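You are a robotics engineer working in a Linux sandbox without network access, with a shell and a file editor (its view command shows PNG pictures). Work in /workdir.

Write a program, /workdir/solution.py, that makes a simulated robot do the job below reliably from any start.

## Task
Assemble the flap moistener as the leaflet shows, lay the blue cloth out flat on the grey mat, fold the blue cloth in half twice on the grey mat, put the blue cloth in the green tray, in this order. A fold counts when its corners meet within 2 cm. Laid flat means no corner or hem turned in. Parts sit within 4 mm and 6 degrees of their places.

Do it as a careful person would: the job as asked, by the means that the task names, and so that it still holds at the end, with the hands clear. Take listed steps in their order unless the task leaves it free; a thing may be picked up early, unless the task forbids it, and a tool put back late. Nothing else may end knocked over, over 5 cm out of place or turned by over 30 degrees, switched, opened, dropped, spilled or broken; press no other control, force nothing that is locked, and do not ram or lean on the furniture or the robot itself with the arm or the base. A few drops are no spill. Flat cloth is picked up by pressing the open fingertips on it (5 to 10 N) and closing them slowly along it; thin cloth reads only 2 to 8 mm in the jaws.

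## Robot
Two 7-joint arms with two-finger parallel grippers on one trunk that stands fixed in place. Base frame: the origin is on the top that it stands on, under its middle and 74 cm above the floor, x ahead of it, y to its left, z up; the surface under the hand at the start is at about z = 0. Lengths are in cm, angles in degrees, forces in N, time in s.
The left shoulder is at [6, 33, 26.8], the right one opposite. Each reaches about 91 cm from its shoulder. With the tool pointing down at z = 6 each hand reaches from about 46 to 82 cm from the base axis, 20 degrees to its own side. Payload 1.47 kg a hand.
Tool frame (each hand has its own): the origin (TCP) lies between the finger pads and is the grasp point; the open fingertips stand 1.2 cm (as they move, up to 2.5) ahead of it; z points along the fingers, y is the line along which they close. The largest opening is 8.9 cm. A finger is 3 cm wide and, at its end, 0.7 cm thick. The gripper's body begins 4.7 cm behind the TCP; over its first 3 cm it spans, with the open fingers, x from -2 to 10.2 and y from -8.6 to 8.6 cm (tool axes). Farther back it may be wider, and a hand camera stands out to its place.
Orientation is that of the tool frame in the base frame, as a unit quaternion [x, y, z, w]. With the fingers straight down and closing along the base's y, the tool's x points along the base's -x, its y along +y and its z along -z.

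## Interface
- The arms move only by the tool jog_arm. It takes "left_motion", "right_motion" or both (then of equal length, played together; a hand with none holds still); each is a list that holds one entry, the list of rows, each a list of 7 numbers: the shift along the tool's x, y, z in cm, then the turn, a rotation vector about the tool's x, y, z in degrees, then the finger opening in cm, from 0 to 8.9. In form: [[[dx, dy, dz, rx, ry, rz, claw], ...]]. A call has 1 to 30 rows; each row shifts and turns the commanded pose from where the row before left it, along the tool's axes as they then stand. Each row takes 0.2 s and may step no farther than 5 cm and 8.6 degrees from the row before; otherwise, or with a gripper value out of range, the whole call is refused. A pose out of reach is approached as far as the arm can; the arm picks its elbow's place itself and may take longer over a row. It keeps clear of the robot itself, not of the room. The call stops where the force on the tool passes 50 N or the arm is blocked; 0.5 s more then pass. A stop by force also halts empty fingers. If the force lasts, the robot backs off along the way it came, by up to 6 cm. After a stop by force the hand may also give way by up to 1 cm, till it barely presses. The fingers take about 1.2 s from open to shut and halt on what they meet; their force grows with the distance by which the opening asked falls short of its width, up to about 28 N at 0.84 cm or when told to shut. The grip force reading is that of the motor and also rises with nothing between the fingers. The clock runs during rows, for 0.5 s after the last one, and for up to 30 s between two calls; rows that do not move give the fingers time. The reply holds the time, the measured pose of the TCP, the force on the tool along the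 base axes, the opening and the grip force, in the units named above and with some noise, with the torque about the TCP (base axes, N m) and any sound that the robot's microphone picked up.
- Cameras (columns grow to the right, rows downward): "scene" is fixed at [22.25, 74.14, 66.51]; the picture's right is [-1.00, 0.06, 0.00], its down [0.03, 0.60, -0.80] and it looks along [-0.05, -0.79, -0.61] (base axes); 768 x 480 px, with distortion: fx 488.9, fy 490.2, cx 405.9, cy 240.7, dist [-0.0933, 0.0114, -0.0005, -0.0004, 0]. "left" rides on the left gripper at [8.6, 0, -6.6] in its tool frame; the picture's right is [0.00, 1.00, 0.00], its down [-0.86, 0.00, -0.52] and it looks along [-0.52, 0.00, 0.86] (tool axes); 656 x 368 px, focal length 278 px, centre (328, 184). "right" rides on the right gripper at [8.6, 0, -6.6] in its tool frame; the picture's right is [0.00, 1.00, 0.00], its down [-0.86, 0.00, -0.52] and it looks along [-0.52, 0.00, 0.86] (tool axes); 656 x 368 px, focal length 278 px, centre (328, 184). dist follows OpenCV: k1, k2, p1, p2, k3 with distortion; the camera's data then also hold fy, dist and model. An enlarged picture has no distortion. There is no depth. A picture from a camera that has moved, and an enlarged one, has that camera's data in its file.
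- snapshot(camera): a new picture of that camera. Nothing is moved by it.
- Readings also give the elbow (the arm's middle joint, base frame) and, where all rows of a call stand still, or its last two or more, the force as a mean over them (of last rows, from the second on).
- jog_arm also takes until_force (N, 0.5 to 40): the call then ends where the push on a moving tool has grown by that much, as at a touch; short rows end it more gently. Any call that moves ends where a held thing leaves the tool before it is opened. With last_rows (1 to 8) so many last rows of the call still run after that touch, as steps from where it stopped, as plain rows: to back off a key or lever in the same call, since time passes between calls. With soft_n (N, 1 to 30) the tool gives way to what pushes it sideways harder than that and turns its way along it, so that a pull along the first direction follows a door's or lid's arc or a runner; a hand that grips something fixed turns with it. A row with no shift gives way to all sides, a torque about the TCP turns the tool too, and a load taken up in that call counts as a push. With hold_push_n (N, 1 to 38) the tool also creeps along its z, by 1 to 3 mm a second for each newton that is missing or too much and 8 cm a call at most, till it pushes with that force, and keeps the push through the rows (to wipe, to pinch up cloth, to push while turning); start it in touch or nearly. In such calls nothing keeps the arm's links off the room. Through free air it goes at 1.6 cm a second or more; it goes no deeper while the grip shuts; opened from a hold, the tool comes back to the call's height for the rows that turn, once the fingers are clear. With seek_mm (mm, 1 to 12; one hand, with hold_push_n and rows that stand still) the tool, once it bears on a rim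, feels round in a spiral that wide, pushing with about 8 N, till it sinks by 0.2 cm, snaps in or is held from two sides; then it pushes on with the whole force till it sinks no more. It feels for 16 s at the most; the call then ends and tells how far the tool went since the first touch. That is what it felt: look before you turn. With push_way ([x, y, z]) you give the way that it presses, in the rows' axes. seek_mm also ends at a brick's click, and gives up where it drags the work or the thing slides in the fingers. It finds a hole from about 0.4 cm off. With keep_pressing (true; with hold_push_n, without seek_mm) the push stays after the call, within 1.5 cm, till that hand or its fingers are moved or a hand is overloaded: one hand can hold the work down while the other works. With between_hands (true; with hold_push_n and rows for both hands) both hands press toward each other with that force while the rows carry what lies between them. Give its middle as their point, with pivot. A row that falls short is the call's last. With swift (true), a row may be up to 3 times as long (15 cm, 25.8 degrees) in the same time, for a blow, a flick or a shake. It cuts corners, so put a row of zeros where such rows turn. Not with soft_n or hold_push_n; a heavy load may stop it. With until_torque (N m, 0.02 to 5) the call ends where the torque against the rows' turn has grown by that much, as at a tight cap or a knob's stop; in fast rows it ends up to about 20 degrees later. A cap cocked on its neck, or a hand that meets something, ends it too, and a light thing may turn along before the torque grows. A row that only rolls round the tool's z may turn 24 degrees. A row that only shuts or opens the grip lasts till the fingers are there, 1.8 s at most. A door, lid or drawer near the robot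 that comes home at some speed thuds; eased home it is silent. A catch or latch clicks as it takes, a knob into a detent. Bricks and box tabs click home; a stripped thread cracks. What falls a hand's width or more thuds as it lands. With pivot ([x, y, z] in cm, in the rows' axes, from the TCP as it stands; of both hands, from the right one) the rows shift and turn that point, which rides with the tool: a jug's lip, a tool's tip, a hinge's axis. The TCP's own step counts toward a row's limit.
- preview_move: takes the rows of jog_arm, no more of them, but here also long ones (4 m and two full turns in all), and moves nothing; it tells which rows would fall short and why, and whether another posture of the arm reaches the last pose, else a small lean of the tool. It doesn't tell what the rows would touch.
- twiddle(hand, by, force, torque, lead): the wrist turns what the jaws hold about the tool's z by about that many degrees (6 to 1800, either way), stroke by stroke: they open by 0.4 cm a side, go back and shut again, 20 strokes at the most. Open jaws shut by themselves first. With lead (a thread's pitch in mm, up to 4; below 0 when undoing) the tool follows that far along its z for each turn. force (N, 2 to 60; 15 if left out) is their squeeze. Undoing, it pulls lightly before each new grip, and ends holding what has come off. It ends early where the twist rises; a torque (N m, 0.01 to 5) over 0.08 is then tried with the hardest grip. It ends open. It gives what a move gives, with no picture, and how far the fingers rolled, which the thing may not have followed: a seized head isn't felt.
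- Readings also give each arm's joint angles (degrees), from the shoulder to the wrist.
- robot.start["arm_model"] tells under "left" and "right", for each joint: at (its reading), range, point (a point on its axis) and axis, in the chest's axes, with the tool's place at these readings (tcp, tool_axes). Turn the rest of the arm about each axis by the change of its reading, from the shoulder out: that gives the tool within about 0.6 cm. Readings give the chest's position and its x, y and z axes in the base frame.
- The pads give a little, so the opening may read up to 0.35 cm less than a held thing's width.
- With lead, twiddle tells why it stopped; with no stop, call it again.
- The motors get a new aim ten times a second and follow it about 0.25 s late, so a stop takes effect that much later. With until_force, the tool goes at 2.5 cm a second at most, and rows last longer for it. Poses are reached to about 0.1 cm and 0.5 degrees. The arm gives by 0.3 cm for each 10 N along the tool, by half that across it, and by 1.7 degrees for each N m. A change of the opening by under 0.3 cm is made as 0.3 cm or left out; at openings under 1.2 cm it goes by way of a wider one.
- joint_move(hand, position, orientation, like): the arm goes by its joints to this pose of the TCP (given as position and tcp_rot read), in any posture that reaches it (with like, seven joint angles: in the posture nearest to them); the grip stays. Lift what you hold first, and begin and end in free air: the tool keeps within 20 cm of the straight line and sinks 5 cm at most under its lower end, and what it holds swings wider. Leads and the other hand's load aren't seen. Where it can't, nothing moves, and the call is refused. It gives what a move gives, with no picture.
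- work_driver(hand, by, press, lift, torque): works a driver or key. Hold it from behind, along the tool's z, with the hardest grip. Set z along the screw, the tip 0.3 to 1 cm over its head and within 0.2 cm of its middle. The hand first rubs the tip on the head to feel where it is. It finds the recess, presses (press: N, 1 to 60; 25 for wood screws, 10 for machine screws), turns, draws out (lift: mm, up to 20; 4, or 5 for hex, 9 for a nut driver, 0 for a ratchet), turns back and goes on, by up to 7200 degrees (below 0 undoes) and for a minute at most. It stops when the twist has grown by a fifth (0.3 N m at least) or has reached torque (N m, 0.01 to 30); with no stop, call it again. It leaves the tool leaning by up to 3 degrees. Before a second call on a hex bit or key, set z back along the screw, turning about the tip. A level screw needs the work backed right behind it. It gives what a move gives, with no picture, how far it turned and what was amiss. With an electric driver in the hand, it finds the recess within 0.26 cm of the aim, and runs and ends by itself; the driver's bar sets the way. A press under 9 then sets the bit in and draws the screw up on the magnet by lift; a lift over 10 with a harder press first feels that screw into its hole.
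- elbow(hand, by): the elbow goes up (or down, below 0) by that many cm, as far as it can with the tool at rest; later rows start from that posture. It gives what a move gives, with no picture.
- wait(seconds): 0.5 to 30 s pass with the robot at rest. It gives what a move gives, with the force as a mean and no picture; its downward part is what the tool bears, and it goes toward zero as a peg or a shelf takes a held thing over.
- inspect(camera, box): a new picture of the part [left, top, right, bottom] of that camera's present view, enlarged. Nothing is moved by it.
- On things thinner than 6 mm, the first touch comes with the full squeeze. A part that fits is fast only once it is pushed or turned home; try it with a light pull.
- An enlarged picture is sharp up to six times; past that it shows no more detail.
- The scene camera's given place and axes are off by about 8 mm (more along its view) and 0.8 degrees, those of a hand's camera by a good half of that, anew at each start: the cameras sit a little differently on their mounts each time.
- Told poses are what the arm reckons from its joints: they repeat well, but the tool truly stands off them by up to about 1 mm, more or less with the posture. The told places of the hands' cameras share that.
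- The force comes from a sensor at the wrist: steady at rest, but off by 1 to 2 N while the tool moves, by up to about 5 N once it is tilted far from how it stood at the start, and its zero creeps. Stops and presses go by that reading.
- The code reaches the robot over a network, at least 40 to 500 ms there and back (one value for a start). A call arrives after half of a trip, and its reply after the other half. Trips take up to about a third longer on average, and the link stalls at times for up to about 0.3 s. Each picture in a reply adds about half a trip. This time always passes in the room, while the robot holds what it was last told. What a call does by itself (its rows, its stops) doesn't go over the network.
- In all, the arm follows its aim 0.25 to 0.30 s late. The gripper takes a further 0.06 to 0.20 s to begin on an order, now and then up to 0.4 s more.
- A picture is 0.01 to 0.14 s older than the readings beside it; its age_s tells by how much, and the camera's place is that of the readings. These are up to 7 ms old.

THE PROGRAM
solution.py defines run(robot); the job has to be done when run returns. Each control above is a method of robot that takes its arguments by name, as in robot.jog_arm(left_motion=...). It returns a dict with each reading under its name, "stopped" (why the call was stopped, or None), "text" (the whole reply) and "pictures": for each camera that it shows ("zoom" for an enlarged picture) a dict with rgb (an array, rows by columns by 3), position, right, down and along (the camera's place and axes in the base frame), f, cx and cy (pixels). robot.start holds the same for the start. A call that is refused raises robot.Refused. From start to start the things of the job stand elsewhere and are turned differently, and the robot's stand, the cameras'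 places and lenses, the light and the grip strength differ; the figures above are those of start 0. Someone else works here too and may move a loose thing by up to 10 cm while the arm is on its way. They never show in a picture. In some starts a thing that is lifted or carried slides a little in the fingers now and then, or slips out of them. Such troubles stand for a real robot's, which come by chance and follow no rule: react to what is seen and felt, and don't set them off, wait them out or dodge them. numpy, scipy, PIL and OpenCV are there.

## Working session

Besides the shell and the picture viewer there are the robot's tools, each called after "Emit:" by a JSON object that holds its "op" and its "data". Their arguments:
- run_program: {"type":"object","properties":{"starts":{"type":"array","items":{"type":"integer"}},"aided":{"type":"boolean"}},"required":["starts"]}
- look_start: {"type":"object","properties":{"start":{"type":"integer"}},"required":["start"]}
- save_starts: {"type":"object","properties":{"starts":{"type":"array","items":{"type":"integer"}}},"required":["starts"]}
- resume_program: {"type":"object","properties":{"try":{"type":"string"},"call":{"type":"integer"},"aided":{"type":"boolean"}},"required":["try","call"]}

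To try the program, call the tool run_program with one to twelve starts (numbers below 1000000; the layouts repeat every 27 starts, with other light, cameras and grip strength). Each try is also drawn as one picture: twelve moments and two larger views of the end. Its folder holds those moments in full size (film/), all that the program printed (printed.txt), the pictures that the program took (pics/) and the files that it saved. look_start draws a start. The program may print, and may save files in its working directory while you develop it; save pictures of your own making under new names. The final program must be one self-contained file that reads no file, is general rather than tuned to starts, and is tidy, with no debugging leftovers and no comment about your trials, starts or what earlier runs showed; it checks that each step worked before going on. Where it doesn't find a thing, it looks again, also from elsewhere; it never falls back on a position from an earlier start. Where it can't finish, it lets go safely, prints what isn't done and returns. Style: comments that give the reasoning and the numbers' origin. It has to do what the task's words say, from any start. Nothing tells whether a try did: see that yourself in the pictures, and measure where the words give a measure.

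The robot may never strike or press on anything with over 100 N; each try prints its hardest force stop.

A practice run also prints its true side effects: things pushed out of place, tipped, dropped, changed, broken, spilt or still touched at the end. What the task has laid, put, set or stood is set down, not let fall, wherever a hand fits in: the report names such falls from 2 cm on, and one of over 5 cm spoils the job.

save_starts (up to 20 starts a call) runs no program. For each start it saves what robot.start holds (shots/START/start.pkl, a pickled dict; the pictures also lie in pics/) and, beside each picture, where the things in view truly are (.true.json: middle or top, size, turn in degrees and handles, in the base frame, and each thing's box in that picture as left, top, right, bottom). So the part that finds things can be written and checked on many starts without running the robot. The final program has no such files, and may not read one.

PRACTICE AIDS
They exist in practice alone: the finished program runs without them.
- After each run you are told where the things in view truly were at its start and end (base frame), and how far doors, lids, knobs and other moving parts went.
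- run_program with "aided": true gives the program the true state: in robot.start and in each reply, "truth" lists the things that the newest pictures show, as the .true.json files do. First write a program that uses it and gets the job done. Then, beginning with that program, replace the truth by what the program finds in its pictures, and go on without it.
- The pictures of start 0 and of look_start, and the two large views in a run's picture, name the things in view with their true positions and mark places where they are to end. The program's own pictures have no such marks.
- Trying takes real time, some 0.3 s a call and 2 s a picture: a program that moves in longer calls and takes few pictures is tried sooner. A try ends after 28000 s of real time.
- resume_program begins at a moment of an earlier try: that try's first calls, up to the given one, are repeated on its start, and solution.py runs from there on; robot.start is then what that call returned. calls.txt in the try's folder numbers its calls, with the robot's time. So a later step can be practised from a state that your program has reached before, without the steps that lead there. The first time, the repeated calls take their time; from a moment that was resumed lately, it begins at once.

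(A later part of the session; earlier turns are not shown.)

View /workdir/view/a.png

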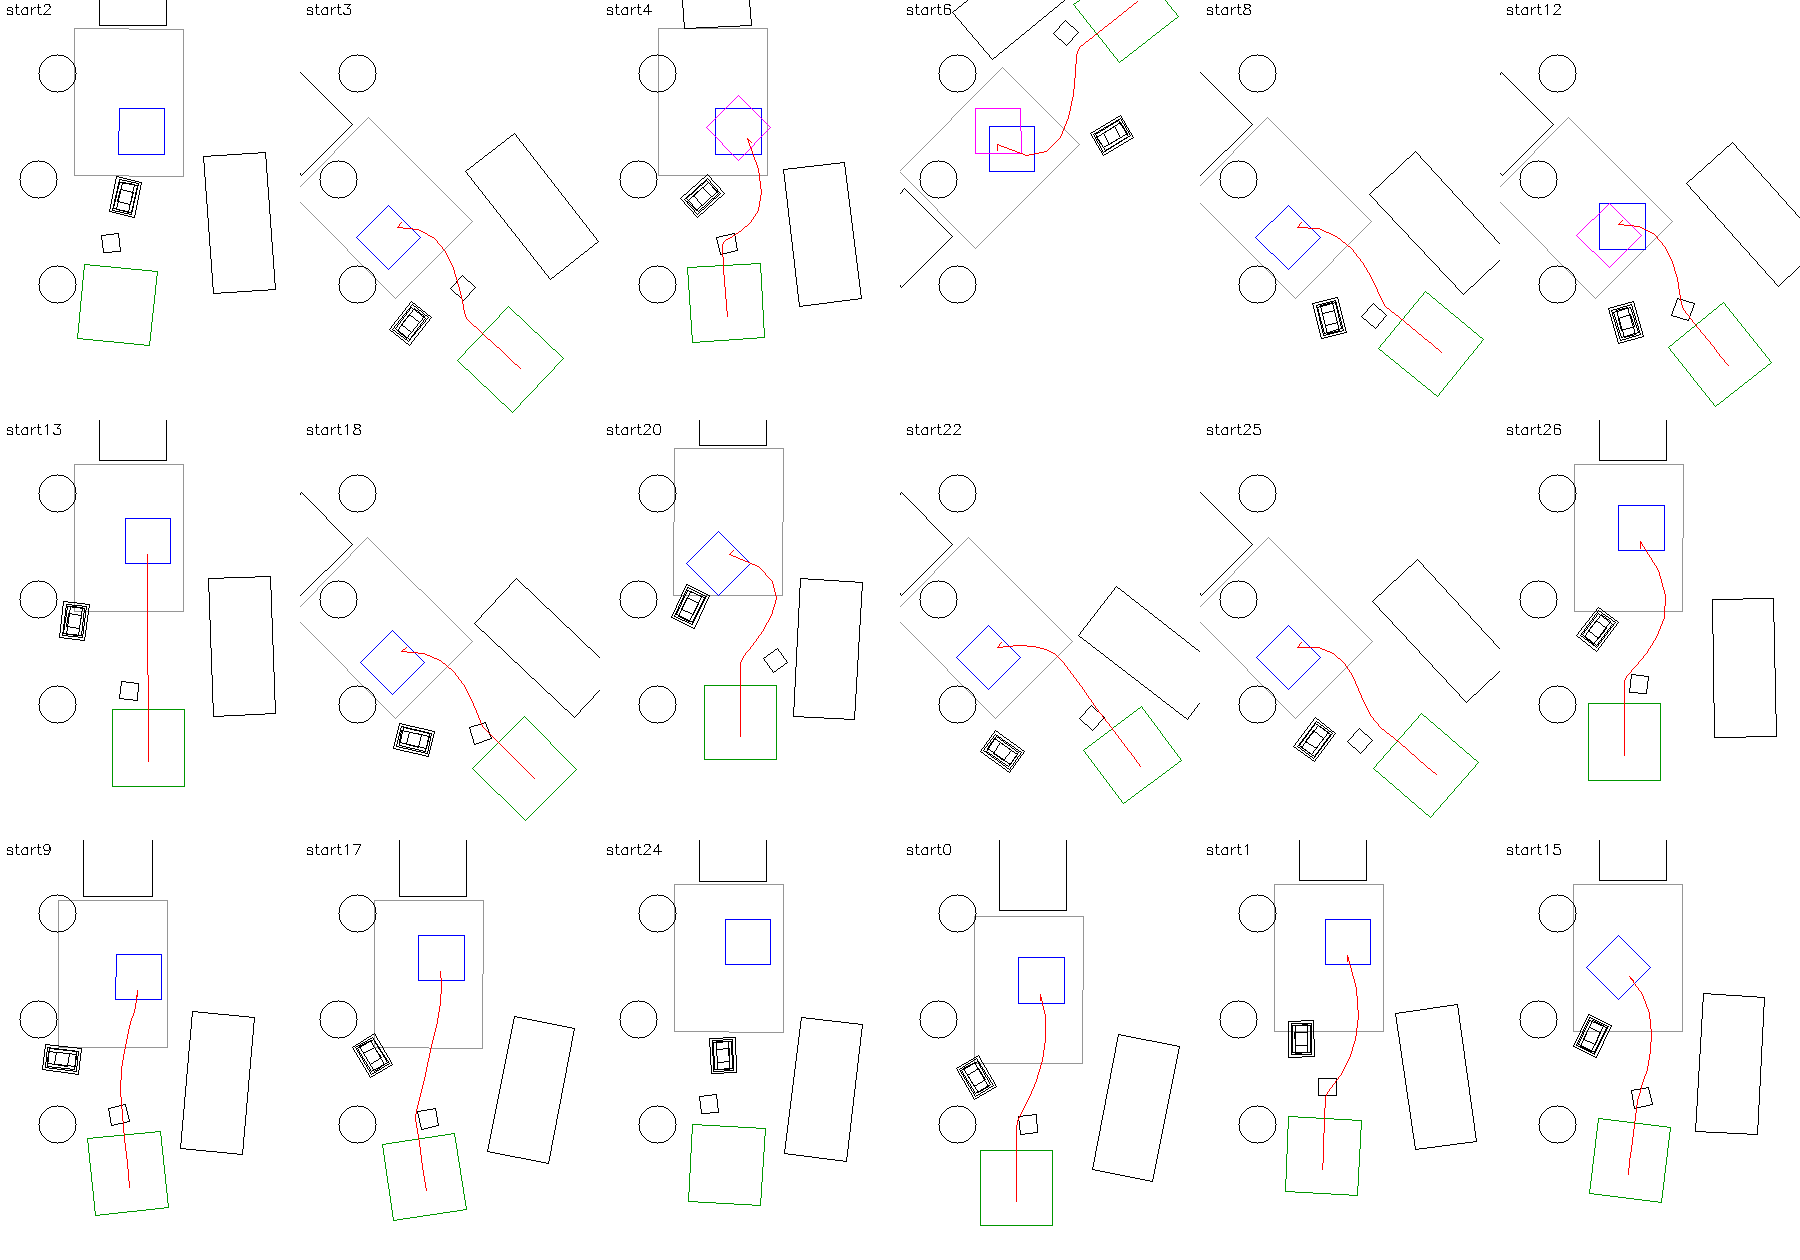

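```bash
cd /workdir; grep -n "    def " src/i_assemble.py | cut -c1-100 | tr '\n' ' '; sed -n 108,215p src/i_assemble.py
```

```text
25:    def __init__(self, rig, mat, views): 37:    def note(self): 40:    def others(self, part): 43:    def bearer(self, part): 48:    def sight(self, arm, part, spans, spreads=LYING, view=None): 58:    def examine(self, part, spans, spreads=LYING): 63:    def hunt(self, part): 89:    def find(self, part): 107:    def hunt_base(self): 114:    def align(self, lead): 120:    def seat_of(self, part): 127:    def room(self, arm, part, origin, side, pitch, skip): 139:    def placings(self, arm, part, pitch, seat, yaw): 148:    def takings(self, part): 158:    def best_way(self, part, takings, seat, yaw): 169:    def make_room(self): 175:        def lack(xy): 185:        def crowding(xy): 208:    def draw_out(self, part, now): 221:    def lane(self, part, end): 227:    def slide(self, part, end, offset=np.zeros(2)): 259:    def take(self, part): 303:    def follow_hand(self, arm, part): 306:    def carry(self, arm, part, origin, side, pitch): 314:    def free_spot(self, arm, part, near, lengths, side, pitch): 327:    def see_held(self, arm, part): 344:    def aim(self, arm, part, origin, yaw): 355:    def place(self, arm, part, pitch): 389:    def insert(self, arm, part, p, r): 410:    def in_place(self, part, arm=None): 432:    def let_go(self, part): 445:    def set_down(self, arm, part): 459:    def add(self, part): 482:    def build(self):         """Find the foot, with what stands on it; the well shows best once it is there."""
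        lead = self.built[min(len(self.built) - 1, 1)]
        if not self.examine(lead, (2, 2, 0, 0, 0, 18)):
            self.hunt(lead)
        self.align(lead)

    def align(self, lead):
        """Have the parts that are built so far stand where this one of them is seen."""
        for part in self.built:
            part.put(lead.p, lead.yaw, 0 if part is self.foot else self.seat_of(part)[2])
        self.note()

    def seat_of(self, part):
        """Where a part belongs: under the middle of its bearer's rim, which is what is seen best."""
        bearer = self.bearer(part)
        return at(bearer.p + bearer.r[:, 2] * bearer.size[2], bearer.p[2] + part.seat)

    # ---- choosing a hand ----

    def room(self, arm, part, origin, side, pitch, skip):
        """The clearance for taking or leaving a part there, and for hovering over that place."""
        (p, r), least = grasp_pose(part, origin, side, pitch), 2.5
        other = self.rig.fixed_bulk(self.rig.other(arm))
        for rise in (0, HOVER):
            room, q = self.rig.best_posture(arm, p + UP * rise, r, part.width + part.spare, skip,
                                            other)
            if q is None:
                return room
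            least = min(least, room)
        return least - max(abs(q[6]) - 110, 0) / 40

    def placings(self, arm, part, pitch, seat, yaw):
        """(clearance, side) of the better way round for this hand to put a part in its place."""
        skip = [other.name for other in (part, *self.built, self.well)]
        # A part that was taken from its place is not turned round over it, lest it drop there.
        dear = arm.busy / (100 if dist(part.p[:2], seat[:2]) < 3 else 900)
        return max((self.room(arm, part, seat, side, pitch, skip)
                    - abs(wrap(side - side_of(arm.r))) * dear, side)
                   for side in sides_for(part, yaw))

    def takings(self, part):
        """{(arm, pitch): (clearance, side)} for the ways to take a part where it lies."""
        sides = range(0, 360, 30) if part.round else (part.yaw, part.yaw + 180)
        skip = [part.name] + [other.name for other in self.built if dist(other.p, part.p) < 4]
        skip += ["chock"] * (part is self.roller)
        return {(arm, pitch): max((self.room(arm, part, part.p, side, pitch, skip) - abs(pitch) / 30
                                   - self.tried.count((part, arm, round(side / 45) % 8)) / 2, side)
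                                  for side in sides)
                for arm in self.rig.arms.values() for pitch in part.pitches}

    def best_way(self, part, takings, seat, yaw):
        """(clearance, arm, side, pitch) of the best way to take a part and put it in place."""
        best = (-99.0, None, 0, 0)
        for (arm, pitch), (room, side) in sorted(takings.items(), key=lambda item: -item[1][0]):
            if room > best[0]:
                room = min(room, self.placings(arm, part, pitch, seat, yaw)[0] - abs(pitch) / 30)
                best = max(best, (room, arm, side, pitch), key=lambda way_: way_[0])
        return best

    # ---- sliding ----

    def make_room(self):
        """Slide the foot a little if the hands cannot work at it, or if it is in the cloth's way."""
        foot, rest = self.foot, self.parts[1:]
        takings = {part: self.takings(part) for part in rest}
        limits = {part: min(max(takings[part].values())[0], 1.3) for part in rest}

        def lack(xy):
            """How much less room the hands have at a foot there than they have anyway."""
            return max(limits[part] - self.best_way(
                part, takings[part], at(xy, part.seat + (part is not self.well)), foot.yaw)[0]
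                for part in rest)

        # The flat cloth may need the end of the mat that is farthest from the mast.
        along = way(self.mat[2]) * np.sign(way(self.mat[2]) @ self.mat[:2])
        bed = Box(self.mat[:2] + along * (MAT_SIZE[0] - CLOTH_SIDE) / 2, self.mat[2], CLOTH_SIDE, CLOTH_SIDE, 1)

        def crowding(xy):
            return max(12 - bed.distance(at(xy, 0.5)[None])[0], 0) / 6

        for _ in range(3):
            now = max(lack(foot.p), 0) + crowding(foot.p)
            if now < 0.5:
                return
            slides = []
            for wall, aside in itertools.product(range(0, 360, 90), (0, 25, -25)):
                for length in (3, 6, 9, 13):
                    end = foot.p[:2] + length * way(foot.yaw + wall + aside)
                    lane = self.lane(foot, end)
                    if lane < 0:
                        break
                    cost = (max(lack(end), 0) + length / 30 + abs(aside) / 100 + max(1.3 - lane, 0)
                            + max(crowding(end), (25 - dist(end, self.mat[:2])) / 6))
                    # The foot is heavy, so the fingertips draw it by a wall of its pocket.
                    slides.append((cost, end, way(foot.yaw + wall) * (1.9 if wall % 180 else 3.3)))
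            if not any(cost < now and self.slide(foot, end, offset)
                       for cost, end, offset in sorted(slides, key=lambda slide: slide[0])[:6]):
                return
            self.hunt_base()

    def draw_out(self, part, now):
        """Slide a part that is hemmed in to where a hand has more room than `now`, if there is any."""
        lying, ends = part.p, []
        for bearing, length in itertools.product(range(0, 360, 30), (4, 8)):
            end = lying[:2] + length * way(bearing)
            if self.lane(part, end) > 0.8:
                part.p = at(end, lying[2])
                room = self.best_way(part, self.takings(part), self.seat_of(part), self.bearer(part).yaw)[0]
```

```bash
cd /workdir; wc -l src/*.py; cat dev/clothlog.py; cat dev/full.py; cat dev/tail.py; cat dev/build.sh
```

```text
   139 src/a_head.py
   223 src/b_arm.py
   410 src/c_robot.py
   143 src/d_camera.py
   205 src/e_room.py
   209 src/f_cloth_see.py
   169 src/g_pair.py
   352 src/h_parts.py
   488 src/i_assemble.py
   596 src/j_cloth.py
   449 src/k_fold.py
    43 src/m_run.py
  3426 total
def tc(tag):
    s = SPY[0]; t = s.T.get('blue cloth')
    if t: log(s.n, tag, 'truth', t['own_corners'], t['lies_open'], t['top_z'])
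def _look(s, a, r):
    tc('look'); q = r.quad()
    pickle.dump(dict(n=SPY[0].n, loop=r.loop, corners=[(c.xy, c.angle) for c in r.corners], truth=SPY[0].T.get('blue cloth')), OUTS); OUTS.flush()
    return 'area %.2f long %.0f sides %s cut %s over %.1f hems %s' % (r.area / CLOTH_SIDE ** 2, dist(*[c.xy for c in r.ends()]), sides_of(q), np.array([-r.depth(c) for c in q]), s.overhang(q), [round(h[0], 2) for h in r.hems()[:3]])
OUTS = open('outs.pkl', 'wb')
_wrap(ClothHands, 'look', _look)
_wrap(Spreader, 'stretch', lambda s, a, r: '%.1f %s %s' % (r, s.arms[0].force, s.arms[1].force))
_wrap(Spreader, 'spread', lambda s, a, r: '%s %s %s' % (round(a[3].width), a[4], r))
_wrap(Spreader, 'trail', lambda s, a, r: '')
_rel = ClothHands.release
def _release(s, *a):
    log(SPY[0].n, 'release', *['%s %s %d %.2f' % (x.name[0], x.tips(), side_of(x.r), x.opening) for x in a[0]]); _rel(s, *a)
ClothHands.release = _release
def cloth_job(robot):
    robot = Spy(robot); rig = Rig(robot)
    mat, views = survey(rig)
    pickle.dump({h: rig.arms[h].mount for h in HANDS}, open('mounts.pkl', 'wb'))
    tray = find_tray(rig, views)
    job = Assembly(rig, mat, views)
    b = patch(views, navy, 0.9, 3.3, 70)
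    pickle.dump((mat, rig.obstacles.keys().__repr__()), open('mat.pkl', 'wb'))
    pickle.dump({n: (type(o).__name__, o.__dict__) for n, o in rig.obstacles.items()}, open('room.pkl', 'wb'))
    return rig, Folder(rig, mat, b.centre), tray
_wrap(ClothHands, 'pinch', lambda s, a, r: ' '.join('%s %.2f' % (x.name[0], x.opening) for x in a[0]))
_wrap(ClothHands, 'slide', lambda s, a, r: '%s -> %s by %.0f' % (a[0].centre.round(), a[1].round(), a[2]))
_wrap(ClothHands, 'cure', lambda s, a, r: '%s cut %.1f %s' % (a[1].round(), -a[0].depth(a[1]), r))
def Kc(): return np.array(SPY[0].T['blue cloth']['own_corners'])
def report(tag, folds):
    if 'blue cloth' not in SPY[0].T: return
    k = Kc(); D = np.linalg.norm(k[:, None] - k[None], axis=2); X = np.linalg.norm(k[:, None, :2] - k[None, :, :2], axis=2)
    if folds == 2: log('  ##', tag, 'D %.1f xy %.1f' % (D.max(), X.max()))
    elif folds == 1:
        ps = min((((0, 1), (2, 3)), ((0, 3), (1, 2))), key=lambda ps: D[ps[0]] + D[ps[1]]); log('  ##', tag, 'D', *['%.1f (xy %.1f)' % (D[p], X[p]) for p in ps])
_l2 = ClothHands.look
def _look2(s, *a):
    r = _l2(s, *a)
    if getattr(s, 'ways', None): report('folds %d carried %d ways %s misfit %.1f' % (len(s.ways), s.carried, [round(heading(w)) for w in s.ways], s.misfit(r)), len(s.ways))
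    return r
ClothHands.look = _look2
_wrap(Folder, 'fold', lambda s, a, r: 'toward %.0f lean %s' % (heading(a[3]), [np.round(np.degrees(a[1][7][x][1][:2, 2] @ np.array([a[3], left_of(a[3])]).T * -1)) for x in s.arms]))
_wrap(Folder, 'carry', lambda s, a, r: '')
_wrap(Folder, 'halve', lambda s, a, r: 'bed %s %d' % (a[3][1][1].round(), a[3][1][2]))
_wrap(ClothHands, 'stroke', lambda s, a, r: 'K %s' % r if s.ways else None)
_wrap(Folder, 'plan_next', lambda s, a, r: None if a[2] != -2.5 or sys._getframe(2).f_code.co_name != 'step' else '%.2f' % r[0])
import sys
_wrap(ClothHands, 'draw', lambda s, a, r: str(r))
_wrap(ClothHands, 'gather', lambda s, a, r: None if len(a[3]) > 1 else 'again %.2f' % a[0].opening)
_wrap(Folder, 'take_up', lambda s, a, r: ' '.join('%.2f' % x.opening for x in a[2]))
_wrap(Rig, 'raise_elbow', lambda s, a, r: '%s q %s' % (a[0].name, a[0].q.round()))
_wrap(Folder, 'left_behind', lambda s, a, r: '%s z %s' % (r, Kc()[:, 2]) if 'blue cloth' in SPY[0].T else str(r))
_l3 = ClothHands.look
def _look3(s, *a):
    o = _l3(s, *a)
    if o.area / CLOTH_SIDE ** 2 > 0.88 and 'blue cloth' in SPY[0].T:
        K = Kc(); st = []
        for j in range(4):
            q = min(o.quad(), key=lambda q: dist(q, K[j, :2])); cut, i, z = -o.depth(q), (K[j, :2] - q) @ unit(o.centre - q), K[j, 2]
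            kind = 'ok' if cut < 1.05 and i < 1.6 else 'under' if z < 0.2 and i > 2.2 else 'up' if z >= 0.2 and i > cut + 0.4 else 'pleat'
            if kind != 'ok': st.append('%d:%s %.1f/%.1f/%.1f' % (j, kind, cut, i, z))
        log('  ## flat', *st)
    return o
ClothHands.look = _look3
_survey = survey
def survey(rig):
    mat, views = _survey(rig); RIG.append((rig, mat))
    pickle.dump({h: rig.arms[h].mount for h in HANDS}, open('mounts.pkl', 'wb'))
    return mat, views
RIG = []
_pa = Folder.put_away
def _put_away(s):
    pickle.dump((s.mat, ''), open('mat.pkl', 'wb'))
    pickle.dump({n: (type(o).__name__, o.__dict__) for n, o in s.rig.obstacles.items()}, open('room.pkl', 'wb'))
    log(SPY[0].n, 'CLOTH BEGINS', SPY[0].last['time_s']); _pa(s)
Folder.put_away = _put_away
_run = run
def run(robot):
    _run(Spy(robot))
run = guarded(run)
#!/bin/bash
cd /workdir; cat src/[a-y]_*.py dev/devlib.py "$@" > solution.py; python3 -m py_compile solution.py; date
```

```bash
cd /workdir; sed -n 150,270p src/i_assemble.py
```

```text
        sides = range(0, 360, 30) if part.round else (part.yaw, part.yaw + 180)
        skip = [part.name] + [other.name for other in self.built if dist(other.p, part.p) < 4]
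        skip += ["chock"] * (part is self.roller)
        return {(arm, pitch): max((self.room(arm, part, part.p, side, pitch, skip) - abs(pitch) / 30
                                   - self.tried.count((part, arm, round(side / 45) % 8)) / 2, side)
                                  for side in sides)
                for arm in self.rig.arms.values() for pitch in part.pitches}

    def best_way(self, part, takings, seat, yaw):
        """(clearance, arm, side, pitch) of the best way to take a part and put it in place."""
        best = (-99.0, None, 0, 0)
        for (arm, pitch), (room, side) in sorted(takings.items(), key=lambda item: -item[1][0]):
            if room > best[0]:
                room = min(room, self.placings(arm, part, pitch, seat, yaw)[0] - abs(pitch) / 30)
                best = max(best, (room, arm, side, pitch), key=lambda way_: way_[0])
        return best

    # ---- sliding ----

    def make_room(self):
        """Slide the foot a little if the hands cannot work at it, or if it is in the cloth's way."""
        foot, rest = self.foot, self.parts[1:]
        takings = {part: self.takings(part) for part in rest}
        limits = {part: min(max(takings[part].values())[0], 1.3) for part in rest}

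        def lack(xy):
            """How much less room the hands have at a foot there than they have anyway."""
            return max(limits[part] - self.best_way(
                part, takings[part], at(xy, part.seat + (part is not self.well)), foot.yaw)[0]
                for part in rest)

        # The flat cloth may need the end of the mat that is farthest from the mast.
        along = way(self.mat[2]) * np.sign(way(self.mat[2]) @ self.mat[:2])
        bed = Box(self.mat[:2] + along * (MAT_SIZE[0] - CLOTH_SIDE) / 2, self.mat[2], CLOTH_SIDE, CLOTH_SIDE, 1)

        def crowding(xy):
            return max(12 - bed.distance(at(xy, 0.5)[None])[0], 0) / 6

        for _ in range(3):
            now = max(lack(foot.p), 0) + crowding(foot.p)
            if now < 0.5:
                return
            slides = []
            for wall, aside in itertools.product(range(0, 360, 90), (0, 25, -25)):
                for length in (3, 6, 9, 13):
                    end = foot.p[:2] + length * way(foot.yaw + wall + aside)
                    lane = self.lane(foot, end)
                    if lane < 0:
                        break
                    cost = (max(lack(end), 0) + length / 30 + abs(aside) / 100 + max(1.3 - lane, 0)
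                            + max(crowding(end), (25 - dist(end, self.mat[:2])) / 6))
                    # The foot is heavy, so the fingertips draw it by a wall of its pocket.
                    slides.append((cost, end, way(foot.yaw + wall) * (1.9 if wall % 180 else 3.3)))
            if not any(cost < now and self.slide(foot, end, offset)
                       for cost, end, offset in sorted(slides, key=lambda slide: slide[0])[:6]):
                return
            self.hunt_base()

    def draw_out(self, part, now):
        """Slide a part that is hemmed in to where a hand has more room than `now`, if there is any."""
        lying, ends = part.p, []
        for bearing, length in itertools.product(range(0, 360, 30), (4, 8)):
            end = lying[:2] + length * way(bearing)
            if self.lane(part, end) > 0.8:
                part.p = at(end, lying[2])
                room = self.best_way(part, self.takings(part), self.seat_of(part), self.bearer(part).yaw)[0]
                ends.append((min(room, 1.5) - length / 20, end))
                part.p = lying
        return any(room > now + 0.7 and self.slide(part, end)
                   for room, end in sorted(ends, key=lambda end: -end[0])[:4])

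    def lane(self, part, end):
        """The least gap to other things that a part has at the end and midway of a slide."""
        rim = part.outline[::3, :3] @ part.r.T * (1, 1, 0) + UP * 0.9
        points = np.vstack([rim + at(part.p[:2] + (end - part.p[:2]) * s, 0) for s in (0.5, 1)])
        return self.rig.free(points, [part.name])

    def slide(self, part, end, offset=np.zeros(2)):
        """Draw a part to `end` with the shut fingertips pressed on it, this far off its middle.

        False if no hand can. Between the well's high walls the fingers have to stand upright.
        """
        rig, walled = self.rig, dist(part.p[:2], self.well.p[:2]) < 2.5
        start = at(part.p[:2] + offset, part.p[2] + part.floor)
        shift, high = at(end - part.p[:2] + unit(offset) * 0.3, 0), UP * (8 if walled else 4)
        along = heading(offset) if offset.any() else (self.well if walled else part).yaw
        skip, options = [other.name for other in self.parts if dist(other.p, part.p) < 4], []
        sides, leans = range(90, 450, 180 if offset.any() else 90), LEANS[:1] if walled else LEANS
        for arm, side, (lean, toward) in itertools.product(rig.arms.values(), sides, leans):
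            p, r, _ = tip_pose(start, along + side, 0, lean * way(toward))
            other = rig.fixed_bulk(rig.other(arm))
            room = min(rig.best_posture(arm, p + step, r, 0, skip, other)[0] for step in (0 * UP, high, shift))
            options.append((min(room, 2) - lean / 30 - (side % 180 == 0) / 3, arm, p, r))
        room, arm, p, r = max(options, key=lambda option: option[0])
        if room < -1:
            return False
        rig.travel(arm, p + high, r, 0, skip)
        rig.move(arm, p + (5.5 if walled else 1.2) * UP)
        rig.move(arm, p - 0.5 * UP, step=0.25, until_force=2.5)
        if arm.p[2] - p[2] < 0.95:
            rig.move(arm, arm.aim_p + shift, step=0.4, hold_push_n=3)
            part.p = at(end, part.p[2])
        rig.move(arm, arm.aim_p + at(unit(offset) * -0.4, 0.4))
        rig.move(arm, arm.aim_p + high + 2 * UP, step=1.5)
        self.note()
        return True

    # ---- taking and placing ----

    def take(self, part):
        """Pick a part up; returns the arm and its pitch."""
        rig = self.rig
        for _ in range(4):
            room, arm, side, pitch = self.best_way(part, self.takings(part), self.seat_of(part),
                                                   self.bearer(part).yaw)
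            if room < -0.7 and part.p[2] < 0.5 and part is not self.roller and self.draw_out(part, room):
                self.find(part)
                continue
            if room < -1.5:
                raise Trouble(f"no hand can take the {part.name} to its place")
            p, r = grasp_pose(part, part.p, side, pitch)
```

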